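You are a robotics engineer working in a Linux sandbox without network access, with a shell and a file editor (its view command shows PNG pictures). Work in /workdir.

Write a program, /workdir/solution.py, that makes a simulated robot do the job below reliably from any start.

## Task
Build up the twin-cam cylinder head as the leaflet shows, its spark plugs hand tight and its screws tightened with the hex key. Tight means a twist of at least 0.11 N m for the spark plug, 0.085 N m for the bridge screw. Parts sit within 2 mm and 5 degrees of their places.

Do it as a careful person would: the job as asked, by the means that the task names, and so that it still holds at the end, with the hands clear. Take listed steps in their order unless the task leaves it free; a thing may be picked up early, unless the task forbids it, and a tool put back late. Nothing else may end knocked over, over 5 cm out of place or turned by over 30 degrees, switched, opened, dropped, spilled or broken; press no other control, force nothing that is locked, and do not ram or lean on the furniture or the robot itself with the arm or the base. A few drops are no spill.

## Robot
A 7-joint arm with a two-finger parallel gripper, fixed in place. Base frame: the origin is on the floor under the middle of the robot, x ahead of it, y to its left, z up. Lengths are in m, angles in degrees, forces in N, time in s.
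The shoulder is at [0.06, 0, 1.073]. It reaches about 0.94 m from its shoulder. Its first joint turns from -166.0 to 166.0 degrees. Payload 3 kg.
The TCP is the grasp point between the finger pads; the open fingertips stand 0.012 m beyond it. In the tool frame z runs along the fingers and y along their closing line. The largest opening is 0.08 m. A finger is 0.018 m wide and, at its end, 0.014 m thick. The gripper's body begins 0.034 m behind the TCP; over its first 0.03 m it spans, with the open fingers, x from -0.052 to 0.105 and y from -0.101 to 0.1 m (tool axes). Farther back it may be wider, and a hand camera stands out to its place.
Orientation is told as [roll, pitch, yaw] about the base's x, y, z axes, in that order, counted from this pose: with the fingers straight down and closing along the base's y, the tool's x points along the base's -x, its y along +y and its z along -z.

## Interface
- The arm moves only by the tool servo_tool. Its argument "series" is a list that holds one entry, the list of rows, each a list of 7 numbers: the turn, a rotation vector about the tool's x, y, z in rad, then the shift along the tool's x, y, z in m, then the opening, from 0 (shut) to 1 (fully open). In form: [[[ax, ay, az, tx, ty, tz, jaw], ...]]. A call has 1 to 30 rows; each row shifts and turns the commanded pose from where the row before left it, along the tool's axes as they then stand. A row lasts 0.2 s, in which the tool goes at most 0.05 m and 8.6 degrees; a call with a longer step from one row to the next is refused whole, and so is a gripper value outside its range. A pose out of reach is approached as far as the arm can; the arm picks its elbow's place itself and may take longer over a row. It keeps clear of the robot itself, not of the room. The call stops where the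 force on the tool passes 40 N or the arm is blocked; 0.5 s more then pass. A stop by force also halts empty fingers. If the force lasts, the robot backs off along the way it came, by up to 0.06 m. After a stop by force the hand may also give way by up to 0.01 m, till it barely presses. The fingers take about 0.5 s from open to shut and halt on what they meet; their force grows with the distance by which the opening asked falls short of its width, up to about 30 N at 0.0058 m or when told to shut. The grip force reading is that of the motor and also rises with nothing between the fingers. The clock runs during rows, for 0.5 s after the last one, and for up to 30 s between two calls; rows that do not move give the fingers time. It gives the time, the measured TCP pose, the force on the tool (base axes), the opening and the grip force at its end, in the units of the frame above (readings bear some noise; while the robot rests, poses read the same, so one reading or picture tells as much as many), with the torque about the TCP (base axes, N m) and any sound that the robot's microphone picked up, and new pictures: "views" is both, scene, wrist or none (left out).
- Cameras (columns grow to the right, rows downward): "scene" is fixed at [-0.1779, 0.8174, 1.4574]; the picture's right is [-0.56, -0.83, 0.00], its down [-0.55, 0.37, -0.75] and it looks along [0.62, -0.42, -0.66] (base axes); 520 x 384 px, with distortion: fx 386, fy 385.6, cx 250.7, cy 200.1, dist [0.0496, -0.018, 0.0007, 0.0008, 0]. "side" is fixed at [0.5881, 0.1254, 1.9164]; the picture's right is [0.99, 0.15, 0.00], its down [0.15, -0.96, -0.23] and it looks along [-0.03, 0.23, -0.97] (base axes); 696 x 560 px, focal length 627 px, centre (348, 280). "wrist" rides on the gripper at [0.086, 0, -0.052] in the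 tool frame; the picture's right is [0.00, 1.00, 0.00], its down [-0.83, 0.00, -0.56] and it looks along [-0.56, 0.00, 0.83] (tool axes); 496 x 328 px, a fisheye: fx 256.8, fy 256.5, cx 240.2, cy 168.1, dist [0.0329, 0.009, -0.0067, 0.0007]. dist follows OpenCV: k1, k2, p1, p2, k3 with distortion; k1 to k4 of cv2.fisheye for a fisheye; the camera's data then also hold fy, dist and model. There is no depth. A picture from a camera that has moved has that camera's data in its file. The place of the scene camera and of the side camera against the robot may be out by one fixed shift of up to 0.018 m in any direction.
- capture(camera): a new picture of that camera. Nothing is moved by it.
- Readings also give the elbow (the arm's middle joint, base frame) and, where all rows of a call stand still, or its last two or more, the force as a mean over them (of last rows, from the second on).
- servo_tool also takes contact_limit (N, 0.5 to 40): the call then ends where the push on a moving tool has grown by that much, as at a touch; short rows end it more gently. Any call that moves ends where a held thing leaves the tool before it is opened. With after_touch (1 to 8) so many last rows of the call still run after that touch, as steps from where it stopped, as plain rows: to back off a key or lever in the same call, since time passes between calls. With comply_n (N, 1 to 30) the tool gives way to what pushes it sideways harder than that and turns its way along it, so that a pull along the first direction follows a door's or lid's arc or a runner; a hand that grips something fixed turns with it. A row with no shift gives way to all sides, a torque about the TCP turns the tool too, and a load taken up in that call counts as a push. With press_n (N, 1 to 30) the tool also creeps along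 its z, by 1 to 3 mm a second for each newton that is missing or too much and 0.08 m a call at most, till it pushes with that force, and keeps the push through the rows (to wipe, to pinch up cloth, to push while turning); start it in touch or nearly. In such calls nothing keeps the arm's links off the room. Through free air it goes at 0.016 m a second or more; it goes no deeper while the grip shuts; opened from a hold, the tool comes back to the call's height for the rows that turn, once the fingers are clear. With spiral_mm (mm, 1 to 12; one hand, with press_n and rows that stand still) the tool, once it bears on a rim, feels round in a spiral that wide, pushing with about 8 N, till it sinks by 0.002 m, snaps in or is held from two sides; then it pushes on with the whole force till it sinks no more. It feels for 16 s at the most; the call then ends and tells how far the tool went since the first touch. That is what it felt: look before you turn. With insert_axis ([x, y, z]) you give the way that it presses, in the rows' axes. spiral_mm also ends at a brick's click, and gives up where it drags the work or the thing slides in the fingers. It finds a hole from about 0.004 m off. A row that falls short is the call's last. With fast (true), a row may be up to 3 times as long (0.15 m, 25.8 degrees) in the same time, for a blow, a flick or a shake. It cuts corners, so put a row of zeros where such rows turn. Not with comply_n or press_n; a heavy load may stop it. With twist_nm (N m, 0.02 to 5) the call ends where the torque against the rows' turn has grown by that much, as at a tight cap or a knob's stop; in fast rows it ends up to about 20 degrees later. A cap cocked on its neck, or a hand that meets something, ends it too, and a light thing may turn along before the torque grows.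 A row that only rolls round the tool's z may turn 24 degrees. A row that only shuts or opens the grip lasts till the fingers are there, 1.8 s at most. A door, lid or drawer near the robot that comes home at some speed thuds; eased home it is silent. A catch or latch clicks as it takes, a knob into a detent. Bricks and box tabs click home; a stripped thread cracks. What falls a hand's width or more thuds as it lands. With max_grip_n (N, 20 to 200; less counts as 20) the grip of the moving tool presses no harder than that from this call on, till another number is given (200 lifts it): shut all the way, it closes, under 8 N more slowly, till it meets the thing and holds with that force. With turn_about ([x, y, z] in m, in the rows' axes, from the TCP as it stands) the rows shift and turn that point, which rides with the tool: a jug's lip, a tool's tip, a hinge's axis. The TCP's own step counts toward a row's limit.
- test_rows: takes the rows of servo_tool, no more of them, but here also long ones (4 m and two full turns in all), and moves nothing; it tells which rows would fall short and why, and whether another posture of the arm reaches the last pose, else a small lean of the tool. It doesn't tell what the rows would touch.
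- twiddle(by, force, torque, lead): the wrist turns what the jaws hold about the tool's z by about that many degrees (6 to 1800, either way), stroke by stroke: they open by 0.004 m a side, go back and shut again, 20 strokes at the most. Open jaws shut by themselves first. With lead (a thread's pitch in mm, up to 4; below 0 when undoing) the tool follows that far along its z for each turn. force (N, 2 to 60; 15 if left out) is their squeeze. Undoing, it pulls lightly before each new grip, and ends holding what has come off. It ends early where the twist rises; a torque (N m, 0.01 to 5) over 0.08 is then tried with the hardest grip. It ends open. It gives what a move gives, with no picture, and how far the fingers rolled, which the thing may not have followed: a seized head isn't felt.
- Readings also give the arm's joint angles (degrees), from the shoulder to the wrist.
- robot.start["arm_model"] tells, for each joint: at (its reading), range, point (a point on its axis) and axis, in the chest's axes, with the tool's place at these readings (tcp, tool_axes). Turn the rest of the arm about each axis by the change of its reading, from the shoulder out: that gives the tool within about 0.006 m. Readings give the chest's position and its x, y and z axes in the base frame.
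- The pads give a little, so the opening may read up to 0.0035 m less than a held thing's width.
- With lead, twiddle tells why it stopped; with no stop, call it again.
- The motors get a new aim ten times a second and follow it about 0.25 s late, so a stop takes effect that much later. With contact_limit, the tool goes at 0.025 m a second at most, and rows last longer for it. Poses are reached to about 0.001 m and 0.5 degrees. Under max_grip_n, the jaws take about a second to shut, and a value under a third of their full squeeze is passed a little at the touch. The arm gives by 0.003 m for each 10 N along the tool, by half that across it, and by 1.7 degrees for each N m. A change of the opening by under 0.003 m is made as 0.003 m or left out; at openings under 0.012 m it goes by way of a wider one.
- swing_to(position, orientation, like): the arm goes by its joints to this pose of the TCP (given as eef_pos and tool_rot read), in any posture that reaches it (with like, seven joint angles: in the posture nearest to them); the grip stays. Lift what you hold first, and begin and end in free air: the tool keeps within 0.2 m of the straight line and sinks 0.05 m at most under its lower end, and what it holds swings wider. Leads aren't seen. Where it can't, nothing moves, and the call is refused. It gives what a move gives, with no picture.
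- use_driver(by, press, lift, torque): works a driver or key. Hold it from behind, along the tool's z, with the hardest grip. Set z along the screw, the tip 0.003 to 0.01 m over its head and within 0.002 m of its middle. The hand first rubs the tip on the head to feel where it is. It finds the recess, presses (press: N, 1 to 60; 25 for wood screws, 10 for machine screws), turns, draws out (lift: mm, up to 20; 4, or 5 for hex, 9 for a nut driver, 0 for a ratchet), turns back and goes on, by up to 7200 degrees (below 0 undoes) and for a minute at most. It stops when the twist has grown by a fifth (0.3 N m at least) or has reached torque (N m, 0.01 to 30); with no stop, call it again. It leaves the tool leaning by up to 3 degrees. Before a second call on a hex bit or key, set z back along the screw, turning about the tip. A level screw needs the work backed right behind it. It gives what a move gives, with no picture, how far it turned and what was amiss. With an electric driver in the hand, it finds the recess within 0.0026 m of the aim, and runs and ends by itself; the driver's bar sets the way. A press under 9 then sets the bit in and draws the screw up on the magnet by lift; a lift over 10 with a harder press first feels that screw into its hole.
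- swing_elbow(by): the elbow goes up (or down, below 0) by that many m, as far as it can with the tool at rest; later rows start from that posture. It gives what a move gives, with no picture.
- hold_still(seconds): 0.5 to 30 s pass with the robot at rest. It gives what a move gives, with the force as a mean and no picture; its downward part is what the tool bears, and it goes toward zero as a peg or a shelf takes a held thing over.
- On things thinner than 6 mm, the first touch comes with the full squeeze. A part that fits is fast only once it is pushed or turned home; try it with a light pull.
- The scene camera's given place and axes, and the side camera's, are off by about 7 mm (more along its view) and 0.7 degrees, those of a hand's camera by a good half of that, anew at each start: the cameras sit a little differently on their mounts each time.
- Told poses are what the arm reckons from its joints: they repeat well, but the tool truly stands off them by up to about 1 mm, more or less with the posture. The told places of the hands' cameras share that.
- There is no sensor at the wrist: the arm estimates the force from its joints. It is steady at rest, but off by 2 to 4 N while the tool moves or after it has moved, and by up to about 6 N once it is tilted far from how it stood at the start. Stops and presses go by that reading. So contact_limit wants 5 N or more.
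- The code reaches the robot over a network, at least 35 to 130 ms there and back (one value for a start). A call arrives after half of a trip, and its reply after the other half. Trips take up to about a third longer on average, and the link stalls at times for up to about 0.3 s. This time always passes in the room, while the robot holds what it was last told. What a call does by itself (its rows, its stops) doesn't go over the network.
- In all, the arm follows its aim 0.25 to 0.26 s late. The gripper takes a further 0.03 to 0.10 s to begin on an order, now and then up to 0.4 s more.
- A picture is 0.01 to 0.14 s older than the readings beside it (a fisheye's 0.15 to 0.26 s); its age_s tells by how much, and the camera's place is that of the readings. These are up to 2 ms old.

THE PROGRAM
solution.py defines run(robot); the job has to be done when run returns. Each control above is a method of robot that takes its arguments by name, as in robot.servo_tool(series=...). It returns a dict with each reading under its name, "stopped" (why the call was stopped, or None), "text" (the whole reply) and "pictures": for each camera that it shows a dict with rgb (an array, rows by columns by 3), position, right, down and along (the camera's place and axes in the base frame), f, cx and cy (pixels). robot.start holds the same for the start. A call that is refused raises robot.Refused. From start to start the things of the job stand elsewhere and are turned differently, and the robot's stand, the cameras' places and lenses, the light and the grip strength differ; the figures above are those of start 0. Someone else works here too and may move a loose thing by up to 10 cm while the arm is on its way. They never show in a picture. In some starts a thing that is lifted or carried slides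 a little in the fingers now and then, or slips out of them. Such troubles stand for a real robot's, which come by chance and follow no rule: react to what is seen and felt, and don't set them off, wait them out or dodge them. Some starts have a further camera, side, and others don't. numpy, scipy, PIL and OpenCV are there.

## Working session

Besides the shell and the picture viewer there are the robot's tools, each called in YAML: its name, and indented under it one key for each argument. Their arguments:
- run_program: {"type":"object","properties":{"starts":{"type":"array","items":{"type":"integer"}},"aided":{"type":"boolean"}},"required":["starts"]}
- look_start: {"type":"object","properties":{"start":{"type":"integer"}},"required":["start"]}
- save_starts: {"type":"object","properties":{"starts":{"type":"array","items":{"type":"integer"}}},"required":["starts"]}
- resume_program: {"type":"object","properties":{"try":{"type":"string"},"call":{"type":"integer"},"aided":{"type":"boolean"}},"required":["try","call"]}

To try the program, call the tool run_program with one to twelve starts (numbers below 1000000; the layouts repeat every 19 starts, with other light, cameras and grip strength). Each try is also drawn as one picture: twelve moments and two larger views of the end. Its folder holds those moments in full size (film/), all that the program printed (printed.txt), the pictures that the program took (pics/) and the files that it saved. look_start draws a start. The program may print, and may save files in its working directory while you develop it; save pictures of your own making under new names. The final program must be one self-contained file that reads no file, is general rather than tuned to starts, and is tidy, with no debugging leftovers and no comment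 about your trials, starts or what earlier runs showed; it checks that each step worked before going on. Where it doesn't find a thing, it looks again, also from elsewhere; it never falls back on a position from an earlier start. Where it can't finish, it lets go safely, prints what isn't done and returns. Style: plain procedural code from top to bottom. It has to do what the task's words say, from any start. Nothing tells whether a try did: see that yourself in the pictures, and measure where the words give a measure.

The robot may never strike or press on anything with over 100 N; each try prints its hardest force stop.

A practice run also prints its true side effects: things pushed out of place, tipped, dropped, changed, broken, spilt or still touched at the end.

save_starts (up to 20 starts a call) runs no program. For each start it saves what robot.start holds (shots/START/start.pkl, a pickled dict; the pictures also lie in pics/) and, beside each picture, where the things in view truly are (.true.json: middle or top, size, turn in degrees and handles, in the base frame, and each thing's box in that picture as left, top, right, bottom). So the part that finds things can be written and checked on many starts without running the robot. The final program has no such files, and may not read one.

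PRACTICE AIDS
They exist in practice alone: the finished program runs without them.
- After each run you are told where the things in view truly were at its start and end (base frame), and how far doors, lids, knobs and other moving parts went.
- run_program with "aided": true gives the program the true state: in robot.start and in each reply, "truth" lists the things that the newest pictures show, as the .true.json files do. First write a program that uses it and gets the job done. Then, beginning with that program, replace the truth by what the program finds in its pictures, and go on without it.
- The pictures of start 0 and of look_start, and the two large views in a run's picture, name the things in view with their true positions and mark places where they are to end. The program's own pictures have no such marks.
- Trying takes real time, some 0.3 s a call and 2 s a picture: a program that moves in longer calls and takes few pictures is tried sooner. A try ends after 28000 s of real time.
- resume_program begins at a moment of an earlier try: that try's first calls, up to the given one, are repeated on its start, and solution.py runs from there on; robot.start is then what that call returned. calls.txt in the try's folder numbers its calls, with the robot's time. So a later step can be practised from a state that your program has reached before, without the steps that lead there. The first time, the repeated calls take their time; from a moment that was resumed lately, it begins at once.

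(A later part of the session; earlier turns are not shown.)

```bash
cd /workdir; sed -n 520,1060p solution.py
```

```text
def cast(shape, origins, ways, up=None):
    """For each ray, how far it goes till it meets the shape (infinity if it does not), and the colour there.

    Polished steel mirrors the bench, but not on faces that are turned up.
    """
    far = np.full(np.broadcast(origins, ways).shape[:-1], np.inf)
    colour = np.full(far.shape, WOOD)
    for part in shape:
        normals, offsets = part['planes'][:, :3], part['planes'][:, 3]
        facing = ways @ normals.T + 1e-12
        meets = -(origins @ normals.T + offsets) / facing
        entries = np.where(facing < 0, meets, -np.inf)
        entry = entries.max(-1)
        nearer = (entry < np.where(facing > 0, meets, np.inf).min(-1)) & (entry < far) & (entry > 0)
        far[nearer], colour[nearer] = entry[nearer], part['colour']
        if part['colour'] == MIRROR and up is not None:
            colour[nearer & ((normals @ up)[entries.argmax(-1)] > 0.13)] = STEEL
    return far, colour


def outline_of(shape, eye, up=Z, others=()):
    """Marks along the edges at which the colour changes, as seen from a point in the shape's frame.

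    Others are further shapes, with their poses in that frame, which may hide it or stand behind it.
    """
    edges = np.vstack([part['edges'] for part in shape])
    sight = edges[:, :3] - eye
    first, second = (edges[:, 6:9] * sight).sum(1), (edges[:, 9:] * sight).sum(1)
    sharp = (edges[:, 6:9] * edges[:, 9:]).sum(1) < 0.8
    keep = (first * second < 0) | (sharp & (first < 0))
    edges, sight = edges[keep], sight[keep]
    side = 0.0004 * unit(np.cross(sight, edges[:, 3:6]))
    ways = unit(np.stack([sight, sight - side, sight + side]))
    far, colour = cast(shape, eye, ways, up)
    own = np.isfinite(far[1:]).any(0)
    for other, pose in others:
        depth, tint = cast(other, apply(inverse(pose), eye), ways @ pose[:3, :3], up @ pose[:3, :3])
        far, colour = np.minimum(far, depth), np.where(depth < far, tint, colour)
    faint = (colour[1] == colour[2]) | np.isin(colour[1:], (WOOD, MIRROR)).all(0)
    keep = (far[0] > np.linalg.norm(sight, axis=1) - 0.0005) & own & ~faint
    return np.hstack([edges[:, :6], unit(COLOURS[colour[2]] - COLOURS[colour[1]])])[keep]


def surface_of(kind):
    return np.vstack([part['edges'][::2, :3] for part in SHAPES[kind]] + [corners_of(kind)])


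def covered(cam, kind, pose, margin, colours=()):
    """Where a picture shows a thing, with a margin in pixels. Its parts in these colours are left out."""
    cover = np.zeros(cam['rgb'].shape[:2], np.uint8)
    for part in SHAPES[kind]:
        points = apply(pose, np.vstack([part['corners'], part['edges'][:, :3]]))
        points = points[angle(points - cam['pose'][:3, 3], cam['pose'][:3, 2]) < 80]
        if len(points) and part['colour'] not in colours:
            cv2.fillConvexPoly(cover, cv2.convexHull(project(cam, points).round().astype(np.int32)), 1)
    return cv2.dilate(cover, np.ones((2 * margin + 1,) * 2, np.uint8)) > 0


def outline_among(thing, pose):
    """The outline of a thing in a pose, among the things near it, as a function of the eye's place."""
    others = [(SHAPES[other['kind']], inverse(pose) @ other['pose']) for other in things
              if other is not thing and other is not arm['load'] and np.linalg.norm(other['pose'][:3, 3] - pose[:3, 3])
              < 0.08 + (size_of(other['kind']) + size_of(thing['kind'])) / 2]
    return lambda eye: outline_of(SHAPES[thing['kind']], eye, pose[2, :3], others)


# ---------------------------------------------------------------- the head and the hand's camera
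# The head's frame: the origin is in the middle of its deck, x runs along the camshafts, away from
# their gears, and y toward the inlet side.

DECK = 0.082            # the deck's height over the bench
WALL = 0.0225           # the height of the bearing walls, and of the camshafts' axes, over the deck
WALL_X, CAM_Y, SCREW_Y, PLUG_X = 0.088, 0.043, 0.064, 0.042
BORE_X = (-0.0595, -0.0245, 0.0245, 0.0595)


def head_marks():
    marks = [ring_marks(np.array([x, side * CAM_Y, -0.0007]), r, LIGHTER, 24)
             for x in BORE_X for side, r in ((1, 0.0154), (-1, 0.0134))]
    for side in (-1, 1):
        marks.append(ring_marks(np.array([side * PLUG_X, 0, -0.0007]), 0.0072, LIGHTER, 24))
        marks.append(rectangle_marks(np.array([0, side * 0.0625, 0]), 0.0065, 0.0052,
                                     unit([1, 0.4, 0] if side > 0 else [0, 0.7, 0.7]), 0.002))
        marks += [ring_marks(np.array([side * WALL_X, y, WALL - 0.0003]), 0.003, LIGHTER, 12)
                  for y in (-SCREW_Y, SCREW_Y)]
    return np.vstack(marks)


def pad_marks(opening):
    """Where the dark pads meet the white fingers, in the tool's frame."""
    marks = []
    for side in (-1, 1):
        y, change = side * opening / 2, side * LIGHTER
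        marks += [line_marks((0.009, y + side * 0.0092, -0.004), (0.009, y + side * 0.0092, 0.007), change, 10),
                  line_marks((-0.007, y + side * 0.0085, -0.0058), (0.008, y + side * 0.0085, -0.0058), change, 10),
                  line_marks((0.009, y + side * 0.001, 0.0091), (0.009, y + side * 0.008, 0.0091), -change, 6)]
    return np.vstack(marks)


def mount_camera(cam):
    """Put a picture of the hand's camera in its true place, and mask out the hand."""
    cam['tool'] = cam['told'] @ inverse(room['told mount'])
    cam['pose'] = cam['tool'] @ room['mount']
    clear = np.zeros(cam['rgb'].shape[:2], np.uint8)
    clear[4:-4, 4:-4] = 1
    half = cam['opening'] / 2
    for side in (-1, 1):
        for lump in ([(-0.0005, -0.006), (-0.0005, 0.012), (0.015, 0.012), (0.016, -0.006)],
                     [(0.008, -0.006), (0.016, -0.006), (0.028, -0.022), (0.028, -0.04), (0, -0.04), (0.008, -0.02)]):
            points = [(x, side * (half + y), z) for y, z in lump for x in (-0.0095, 0.0095)]
            cv2.fillConvexPoly(clear, cv2.convexHull(project(cam, apply(cam['tool'], points)).astype(np.int32)), 0)
    rim = [(-0.02, y, -0.033) for y in np.linspace(-0.11, 0.11, 23)] + [(0.03, y, -0.033) for y in (0.11, 0, -0.11)]
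    cv2.fillPoly(clear, [project(cam, apply(cam['tool'], rim)).astype(np.int32)], 0)
    cam['clear'] = cv2.erode(clear, np.ones((3, 3), np.uint8)).astype(np.float32)
    return cam


def look():
    """A picture from the hand's camera, with the arm at rest. Empty fingers are opened, and a load is masked out."""
    rows = 2
    if not arm['load'] and arm['jaw'] < 1 and headroom(relief(0.004), arm['pose'][None], fingers(0.08))[0] > 0.002:
        arm['jaw'], rows = 1.0, 4
    cam = camera(send(still(rows), views='wrist')['pictures']['wrist'])
    cam.update(told=cam['pose'], opening=arm['opening'], reading=arm['pose'])
    mount_camera(cam)
    if arm['load']:
        cam['clear'][covered(cam, arm['load']['kind'], cam['tool'] @ arm['held'], 4)] = 0
    return cam


def spot_green_plate(cam):
    """Where a picture shows the head's green base plate, or None."""
    r, g, b = cv2.GaussianBlur(cam['rgb'], (0, 0), 0.8).transpose(2, 0, 1)
    pixels = np.argwhere((g > 1.25 * r) & (g > 1.1 * b) & (g > 20))[:, ::-1]
    points = on_level(cam, pixels, room['bench'] + 0.005)
    points = points[(radius(points) < 1.0) & (radius(points) > 0.25), :2]
    if len(points) < 60:
        return None
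    points = points[np.linalg.norm(points - np.median(points, 0), axis=1) < 0.25]
    if len(points) <= 50:
        return None
    return np.array([*cv2.minEnclosingCircle(points.astype(np.float32))[0], room['bench'] + DECK])


def match_deck(cam, guess):
    """The head's rough pose from the pattern of its bores, and how well that pattern matches."""
    patch = grid(0.074, 0.07, 0.002)
    pattern = np.ones(patch.shape[:2], np.float32)
    for x, y, r, shade in ([(x, CAM_Y, 0.0155, 0.5) for x in BORE_X] + [(x, -CAM_Y, 0.0135, 0.5) for x in BORE_X]
                           + [(x, 0, 0.007, 0.1) for x in (-PLUG_X, PLUG_X)]):
        pattern[np.linalg.norm(patch - [x, y, 0], axis=2) < r] = shade
    pattern, grey, best = cv2.GaussianBlur(pattern, (0, 0), 1), cam['rgb'].min(2), (0, None)
    for yaw in range(0, 180, 2):
        area = apply(shift(guess) @ turn(Z, yaw), grid(0.2, 0.2, 0.002))
        match = cv2.matchTemplate(sample(grey, project(cam, area)), pattern, cv2.TM_CCOEFF_NORMED)
        row, column = np.unravel_index(match.argmax(), match.shape)
        if match[row, column] > best[0]:
            best = match[row, column], shift(area[row + len(patch) // 2, column + len(patch[0]) // 2]) @ turn(Z, yaw)
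    if best[1] is None:
        return best
    label = grid(0.006, 0.006, 0.002)
    inlet, exhaust = (sample(cam['rgb'], project(cam, apply(best[1], label + [0, y, 0]))).mean((0, 1))
                      for y in (0.0625, -0.0625))
    return best[0], best[1] @ turn(Z, 0 if (exhaust - inlet) @ WARMER > 0 else 180)


def calibrate(cams):
    """Find the camera's true mount and the head's pose together, from the bores and the finger pads in all pictures."""
    marks = head_marks()
    mounts = np.array([inverse(cam['reading']) @ cam['told'] for cam in cams])
    room['told mount'] = frame(Rotation.from_matrix(mounts[:, :3, :3]).mean().as_matrix(), mounts[:, :3, 3].mean(0))
    for first in (True, False, False):
        seen, shares = [], []
        for cam in map(mount_camera, cams):
            pads, whole = pad_marks(cam['opening']), dict(cam, clear=np.ones_like(cam['clear']))
            for view, outline, pose, slack in ((cam, marks, room['head'], (0.01, 0.01, 0.01, 1, 1, 2)),
                                               (whole, pads, cam['tool'], (0.008, 0.008, 0.008, 0.1, 0.1, 0.5))):
                if first:
                    middle = apply(pose, outline[:, :3].mean(0))
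                    way = rays(view, project(view, middle) + best_shift(view, outline, pose, 32))
                    eye = cam['pose'][:3, 3]
                    pose = shift(eye + way * np.linalg.norm(middle - eye) - middle) @ pose
                pose, share = fit_pose([view], lambda eye: outline, pose, slack, (9, 6, 4, 2.5, 2) if first else (3, 2))
                pixels, across, _, found = find_edges(view, outline, pose, 2)
                if share > 0.4:
                    seen.append((cam, outline is pads, outline[found, :3], pixels[found], across[found]))
                shares.append(share)

        def misses(x):
            mount, head = room['mount'] @ nudge(x), room['head'] @ nudge([*x[6:9], 0, 0, x[9]])
            parts = []
            for cam, on_hand, points, pixels, across in seen:
                at = project(dict(cam, pose=cam['tool'] @ mount), apply(cam['tool'] if on_hand else head, points))
                parts.append(((at - pixels) * across).sum(1) * (1.5 if on_hand else 1))
            return np.concatenate(parts + [x * 50])

        x = least_squares(misses, np.zeros(10), loss='soft_l1', f_scale=0.7, x_scale=0.001).x
        room['mount'], room['head'] = room['mount'] @ nudge(x), room['head'] @ nudge([*x[6:9], 0, 0, x[9]])
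    room['bench'] = room['head'][2, 3] - DECK
    return np.median(shares) > 0.5 and np.median(np.abs(misses(np.zeros(10)))) < 0.8


def viewpoint(target, distance, spin=0.0, lean=0.0):
    """The tool pose at which the hand's camera looks at a point from this distance."""
    pose = posture(target, spin, lean)
    return shift(-pose[:3, :3] @ apply(room['mount'], distance * Z)) @ pose


def start_up(robot):
    start = robot.start
    arm.update(robot=robot, model=start['arm_model'], chest=np.array(start['chest position']),
               jaw=1.0, load=None, failed=[], blocked=[], aim=np.eye(4))
    take_readings(start)
    room.clear()
    things.clear()
    room['bench'] = 0.74
    room['told mount'] = room['mount'] = inverse(arm['pose']) @ camera(start['pictures']['wrist'])['pose']


def glances():
    """Pictures that may show the head: first those of the fixed cameras, then the hand's from all round the robot."""
    for name in ('scene', 'side'):
        if name in arm['robot'].start['pictures']:
            yield camera(arm['robot'].start['pictures'][name])
    for yaw in (0, 45, 90, 135, -45, -90, -135):
        travel(viewpoint(apply(turn(Z, yaw), (0.65, 0, room['bench'])), 0.45, 0, -10), 0.3)
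        yield look()


def measure_head(cam):
    """Take pictures from all round the head, and fix its pose and the camera's mount by them."""
    cams, middle = [cam], room['head'][:3, 3]
    for spin in (-100, -30, 45, 120, 195):
        travel(posture(middle + 0.1 * Z, spin), DECK + 0.1)
        cams.append(look())
    for leans in ((25, 15), (-25, -15, -5)):
        views = [viewpoint(middle, 0.2, 0, lean) for lean in leans]
        travel(views[solve_joints(views)[1].argmax()], DECK + 0.1)
        cams.append(look())
    learn_wood(cams)
    room['bare head'] = cams[1:6]
    return calibrate(cams)


def find_head():
    bench, mount = room['bench'], room['mount']
    for guess in map(spot_green_plate, glances()):
        if guess is not None:
            travel(viewpoint(guess, 0.32, 0, -10), 0.21)
            cam = look()
            score, room['head'] = match_deck(cam, guess)
            if score > 0.4 and measure_head(cam):
                things.append(dict(kind='head', pose=room['head'], fitted=True))
                return
            room.update(bench=bench, mount=mount)
            del room['head']
    raise Lost('the cylinder head is not to be found')


# ---------------------------------------------------------------- finding things on the bench

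def lying(height, pitch):
    return shift(0, 0, height) @ turn(Y, pitch)


# A bridge may fall on any of its four sides; it is turned over by way of standing on end.
SIDES = np.array([lying(0.009, roll) @ shift(0, 0, -0.009) for roll in range(0, 360, 90)])
ON_END = shift(0, 0, 0.072) @ turn(X, 90) @ shift(0, 0, -0.009)

# For each kind, in the order of the search: how many there are, and the ways in which it rests on the bench.
STOCK = {
    'leaflet': (1, [shift(0, 0, 0)]),
    'key': (1, [shift(0, 0, 0.112), shift(0, 0, 0.0082) @ turn(X, 87)]),
    'inlet cam': (1, [shift(0, 0, 0.036), lying(0.018, 4)]),
    'exhaust cam': (1, [shift(0, 0, 0.036), lying(0.018, 4)]),
    'block': (1, [shift(0, 0, 0)]),
    'rack': (1, [shift(0, 0, 0)]),
    'bridge': (2, list(SIDES[:2])),
    'plug': (2, [lying(0.010, 90) @ shift(0, 0, -0.038)]),
    'large tappet': (4, [shift(0, 0, 0), lying(0.015, 90) @ shift(0, 0, -0.012)]),
    'small tappet': (4, [shift(0, 0, 0), lying(0.013, 90) @ shift(0, 0, -0.012), lying(0.024, 180)]),
    'screw': (4, [lying(0.0043, 84) @ shift(0, 0, -0.0155), lying(0.0306, 180)]),
    'stand': (1, [shift(0, 0, 0)]),
}
CAMS = 'inlet cam', 'exhaust cam'
TAPPETS = 'large tappet', 'small tappet'
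RODS = 'plug', 'screw'
ROUND = TAPPETS + RODS


def hues(rgb):
    """Redness, blueness and brightness, on a log scale."""
    level = np.log(rgb + 2)
    return level[..., 0] - level[..., 1], level[..., 2] - level[..., 1], level.mean(-1)


def learn_wood(cams):
    spots = apply(room['head'], grid(0.5, 0.15, 0.005) - [0, 0.04, DECK])
    seen = [sample(cam['rgb'], project(cam, spots))[sample(cam['clear'], project(cam, spots)) > 0.99] for cam in cams]
    red, blue, _ = hues(np.vstack(seen))
    yellowish = (blue < -0.2) & (red > 0.05) & (red < 0.5)
    room['wood'] = np.percentile(red[yellowish], 40), np.median(blue[yellowish])


def sort_colours(cam):
    """One layer for each colour, told against the bench's wood; all are zero where the picture does not count."""
    red, blue, light = hues(cv2.GaussianBlur(cam['rgb'], (0, 0), 0.6))
    red, blue = red - room['wood'][0], blue - room['wood'][1]
    wooden = np.hypot(red, blue) < 0.06
    light = light - (np.clip(np.median(light[wooden]), 4.3, 5.0) if wooden.sum() > 2000 else 4.7)
    grey, lit, dark = blue - red > 0.28, light > -1.3, light < -1.05
    label = np.select([red > 0.5, lit & (blue > 0.65), lit & (red < -0.38) & (blue < 0.28), dark & (blue - red < -0.2),
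                       dark | (grey & (light < -0.55)), grey, blue > 0.15, red > 0.07],
                      [RED, BLUE, GREEN, SHADE, BLACK, STEEL, FLOOR, BROWN], WOOD)
    cam['colours'] = np.eye(len(COLOURS), dtype=np.float32)[label] * cam['clear'][..., None]


def blank_out(cams, thing, spared=(BROWN, GREEN)):
    """Take a thing that is known out of the pictures' colour layers. Bases, on which others may lie, are spared."""
    for cam in cams:
        cam['colours'][covered(cam, thing['kind'], thing['pose'], 1, spared)] = 0


def colour_map(cams, spots):
    """The share of each colour at a grid of points, from the pictures that look most squarely down on them."""
    votes = np.zeros(spots.shape[:2] + (len(COLOURS),), np.float32)
    for cam in cams:
        square = np.clip(-unit(spots - cam['pose'][:3, 3])[..., 2], 0, 1)
        rows, columns = np.flatnonzero((square > 0.55).any(1)), np.flatnonzero((square > 0.55).any(0))
        if len(rows):
            part = np.s_[rows[0]:rows[-1] + 1, columns[0]:columns[-1] + 1]
            votes[part] += sample(cam['colours'], project(cam, spots[part])) * square[part][..., None] ** 12
    return votes / (votes.sum(2, keepdims=True) + 0.002)


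def top_view(kind, rest, step):
    """A resting thing from above, as weights for its colours and for the rim around it, and its mean height."""
    corners = apply(rest, corners_of(kind))
    half = step * np.ceil((np.linalg.norm(corners[:, :2], axis=1).max() + 0.007) / step)
    above = grid(half, half, step) + Z
    far, colour = cast(SHAPES[kind], apply(inverse(rest), above), -rest[2, :3])
    inside = np.isfinite(far)
    if kind == 'leaflet':
        inside &= above[..., 1] < 0.03
    colour[(colour == WHITE) | (colour == MIRROR)] = STEEL
    gap = step * cv2.distanceTransform(np.uint8(~inside), cv2.DIST_L2, 3)
    layers = {c: inside & (colour == c) for c in np.unique(colour[inside])}
    layers['rim'] = (gap > 0.0025) & (gap < 0.007) & ~np.isfinite(far)
    total = sum(layer.sum() ** 0.5 for layer in layers.values())
    return {c: np.float32(layer / layer.sum() ** 0.5 / total) for c, layer in layers.items()}, np.mean(1 - far[inside])


def on_bases(spots):
    """Points on the bench, raised on to the head's plate, the block or the rack where one of those stands there."""
    above, falls = spots + 0.1 * Z, np.full(spots.shape[:-1], 0.1)
    for base in of_kind('head') + of_kind('block') + of_kind('rack'):
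        falls = np.minimum(falls, cast(SHAPES[base['kind']][:1], apply(inverse(base['pose']), above), -Z)[0])
    return above - falls[..., None] * Z


def likely_poses(cams, kind, zone):
    """Where the pictures look like a thing of this kind, as scores and poses, the best first."""
    found, step = [], 0.0015 if size_of(kind) < 0.1 else 0.003
    for rest in STOCK[kind][1]:
        layers, height = top_view(kind, rest, step)
        spots = apply(zone['pose'], grid(*zone['half'], step))
        spots = on_bases(spots) if kind == 'screw' else spots
        shares = colour_map(cams, spots + height * Z)
        unknown = 1 - shares.sum(2)
        shares[..., BLACK] += shares[..., SHADE] * (kind != 'screw')        # a strip of shaded wood has a screw's size
        maps = {c: shares[..., c] for c in layers if c != 'rim'}
        bases = 0 if BROWN in maps else shares[..., BROWN] + 0.5 * shares[..., FLOOR]
        maps['rim'] = shares[..., WOOD] + shares[..., GREEN] + bases
        size = len(layers['rim'])
        best, best_yaw = np.zeros(unknown.shape), np.zeros(unknown.shape)
        yaws = range(-20, 21, 2) if kind == 'leaflet' else range(0, 360, 10 if size_of(kind) < 0.1 else 4)
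        for yaw in [0] if kind in ROUND and abs(rest[2, 2]) > 0.9 else yaws:
            turned = cv2.getRotationMatrix2D((size // 2, size // 2), -yaw, 1)
            score = sum(cv2.filter2D(maps[c] + 0.5 * unknown, -1, cv2.warpAffine(layer, turned, (size, size)))
                        for c, layer in layers.items())
            best_yaw[score > best] = yaw
            best = np.maximum(best, score)
        for _ in range(STOCK[kind][0] + 3):
            row, column = np.unravel_index(best.argmax(), best.shape)
            spot = shift(spots[row, column]) @ frame(zone['pose'][:3, :3])
            found.append((best[row, column], spot @ turn(Z, best_yaw[row, column]) @ rest))
            cv2.circle(best, (int(column), int(row)), 8, 0, -1)
    return sorted(found, key=lambda item: -item[0])


def best_views(cams, kind, pose):
    """Up to four pictures that show a thing best, without what other things hide. A second one is needed most."""
    points = apply(pose, corners_of(kind)[::3])[None]
    views = [dict(cam, clear=cam['colours'].sum(2)) for cam in cams]
    merits = [sample(view['clear'], project(view, points)).mean()
              / np.linalg.norm(view['pose'][:3, 3] - pose[:3, 3]) ** 2 for view in views]
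    return [views[i] for i, share in zip(np.argsort(merits)[::-1], (0, 0.18, 0.35, 0.35))
            if merits[i] > share * max(merits)]


def upright(kind, pose):
    """A round thing's pose, turned about its own axis so that its y axis is level."""
    if kind not in ROUND:
        return pose
    down = -pose[2, :3] if abs(pose[2, 2]) < 0.9 else pose[0, :3]
    return pose @ turn(Z, heading(down))


def refit(views, thing, rise=0.0002, tilt=0.1, reaches=(6, 4, 2.5, 2)):
    """Set a thing's pose by its outline, and tell how well that fits. Its height and tilt may be out by so much."""
    kind, pose = thing['kind'], thing['pose']
    pose, share = fit_pose(views, outline_among(thing, pose), pose, (0.005, 0.005, rise, tilt, tilt, 5), reaches,
                           shift(middle_of(kind, pose)))
    thing['pose'] = upright(kind, pose)
    return share


def fit_roll(views, thing, rolls):
    """Turn a camshaft about its axis so that its lobes stand as the pictures show them."""
    tries = []
    for roll in rolls:
        pose = thing['pose'] @ turn(X, roll)
        outline = outline_among(thing, pose)

        def lobes(eye):
            marks = outline(eye)
            return marks[(abs(marks[:, 0]) < 0.07) & (np.hypot(marks[:, 1], marks[:, 2]) > 0.0115)]

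        tries.append(fit_pose(views, lobes, pose, (1e-4, 1e-4, 1e-4, 8, 0.01, 0.01), (3, 2), pose))
    thing['pose'] = max(tries, key=lambda item: item[1])[0]


def lies_flat(thing):
    """Whether there is bare bench under all of a thing."""
    return headroom(relief(0.001, thing), thing['pose'][None], surface_of(thing['kind'])) > apply(
        thing['pose'], surface_of(thing['kind']))[:, 2].min() - room['bench'] - 0.001


def gap_under(thing):
    """How far a thing's lowest points are over what lies beneath them; below zero if they are sunk into it."""
    points = apply(thing['pose'], corners_of(thing['kind']))
    above = points[points[:, 2] < points[:, 2].min() + 0.001] + 0.012 * Z
    falls = [cast(SHAPES[other['kind']], apply(inverse(other['pose']), above), -other['pose'][2, :3])[0].min()
             for other in things if other is not thing and other is not arm['load']]
    return min(above[:, 2].min() - room['bench'], *falls) - 0.012


def own_outline(view, thing):
    return outline_of(SHAPES[thing['kind']], apply(inverse(thing['pose']), view['pose'][:3, 3]), thing['pose'][2, :3])


def rough_fit(views, thing):
    """Shift a thing's pose, and tip that of a lying rod, to where its outline lies on the strongest edges."""
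    kind, pose = thing['kind'], thing['pose']
    middle, rod = shift(middle_of(kind, pose)), kind in RODS and abs(pose[2, 2]) < 0.5
    tipped = [middle @ turn(pose[:3, 1], tip) @ inverse(middle) @ pose for tip in ((0, -15, 15) if rod else (0,))]
    steps = np.mgrid[-7.5:8:1.5, -7.5:8:1.5, -3:np.clip(3 - 1000 * gap_under(thing), 7, 24):1.5].reshape(3, -1).T / 1000
    poses = np.repeat(tipped, len(steps), 0)
    poses[:, :3, 3] += np.tile(steps, (len(tipped), 1))
    outlines = [(view, own_outline(view, thing)) for view in views]
    scores = sum(edge_strength(view, marks[::1 + len(marks) // 80], poses).mean(1) for view, marks in outlines)
    thing['pose'] = poses[np.argmax(scores)]


def shown(views, thing):
    """One if the pictures show enough of a thing's outline, and less if it is mostly hidden."""
    outline, pose = outline_among(thing, thing['pose']), thing['pose']
    marks = [outline(apply(inverse(pose), view['pose'][:3, 3])) for view in views]
    seen = sum(sample(view['clear'], project(view, apply(pose, some[None, :, :3]))).sum()
               for view, some in zip(views, marks) if len(some))
    return min(1, seen / sum(len(own_outline(view, thing)) for view in views) / 0.5)


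def locate(views, thing):
    """A thing's exact pose from several pictures, and how well its outline fits."""
    kind, first = thing['kind'], thing['pose']
    if kind not in GRIPS:
        return refit(views, thing)
    if kind == 'bridge' and abs(first[2, 1]) < 0.5:
        first = max(first @ SIDES, key=lambda pose: refit(views, dict(thing, pose=pose), reaches=(9, 6, 4, 2)))
    tries = []
    for coarse in (False, True):
        thing['pose'] = first
        if coarse:
            rough_fit(views, thing)
        tries.append((refit(views, thing, 0.003, 6, (9, 6, 4, 2.5, 2)[coarse:]) * shown(views, thing), thing['pose']))
        if tries[-1][0] > 0.8:
            break
    share, thing['pose'] = max(tries, key=lambda item: item[0])
    if kind in CAMS:
        fit_roll(views, thing, range(0, 360, 20))
    if kind in CAMS or kind == 'key' and first[2, 2] > 0.9:
        return refit(views, thing, 0.001, 3)
    start, end = (middle_of(kind, pose) * [1, 1, 0] for pose in (first, thing['pose']))
    yaw = heading((thing['pose'] @ inverse(first))[:3, 0])
    flat = dict(thing, pose=shift(end) @ turn(Z, yaw) @ shift(-start) @ first)
    flat_share = refit(views, flat) * shown(views, flat)
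    on_end = kind == 'screw' and first[2, 2] < -0.9
    if flat_share > share - 0.15 or abs(gap_under(thing)) > 0.003 or on_end or kind == 'screw' and lies_flat(thing):
        share, thing['pose'] = flat_share, flat['pose']
    return 0.0 if on_end and not lies_flat(thing) else share


def of_kind(kind):
    return [thing for thing in things if thing['kind'] == kind]


def missing():
    return [kind for kind in STOCK if len(of_kind(kind)) < STOCK[kind][0]]


def add_thing(cams, thing):
    things.append(thing)
    blank_out(cams, thing)


def forget(thing):
    things[:] = [other for other in things if other is not thing]


def is_new(kind, pose):
    """Whether a thing of this kind is missing and could lie there: not inside the head, nor where another one does."""
    middle = middle_of(kind, pose)
    x, y, z = apply(inverse(room['head']), middle)
    return (kind in missing() and (abs(x) > 0.094 or abs(y) > 0.067 or z > -0.02)
            and all(np.linalg.norm(middle - middle_of(kind, other['pose'])) > 0.01 for other in of_kind(kind)))


def votes(cams, colour, poses, points):
    """For each pose, how many pictures show a colour at its points, less those that show another."""
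    points = points @ poses[:, :3, :3].transpose(0, 2, 1) + poses[:, None, :3, 3]
    return sum(sample(2 * cam['colours'][..., colour] - cam['clear'], project(cam, points)).mean(1) for cam in cams)


def best_rated(poses, rate, chance):
    """Try poses at random near these places, ever closer to the best ones so far."""
    for spread in (3, 3, *np.geomspace(1, 0.04, 12)):
        poses = chance.choice(poses, 6000)
        poses[:, :3, :3] @= Rotation.from_rotvec(spread * chance.normal(0, (3, 0.5, 0.5), (6000, 3))).as_matrix()
        poses[:, :3, 3] += chance.normal(0, 0.005 * min(spread, 1), (6000, 3))
```

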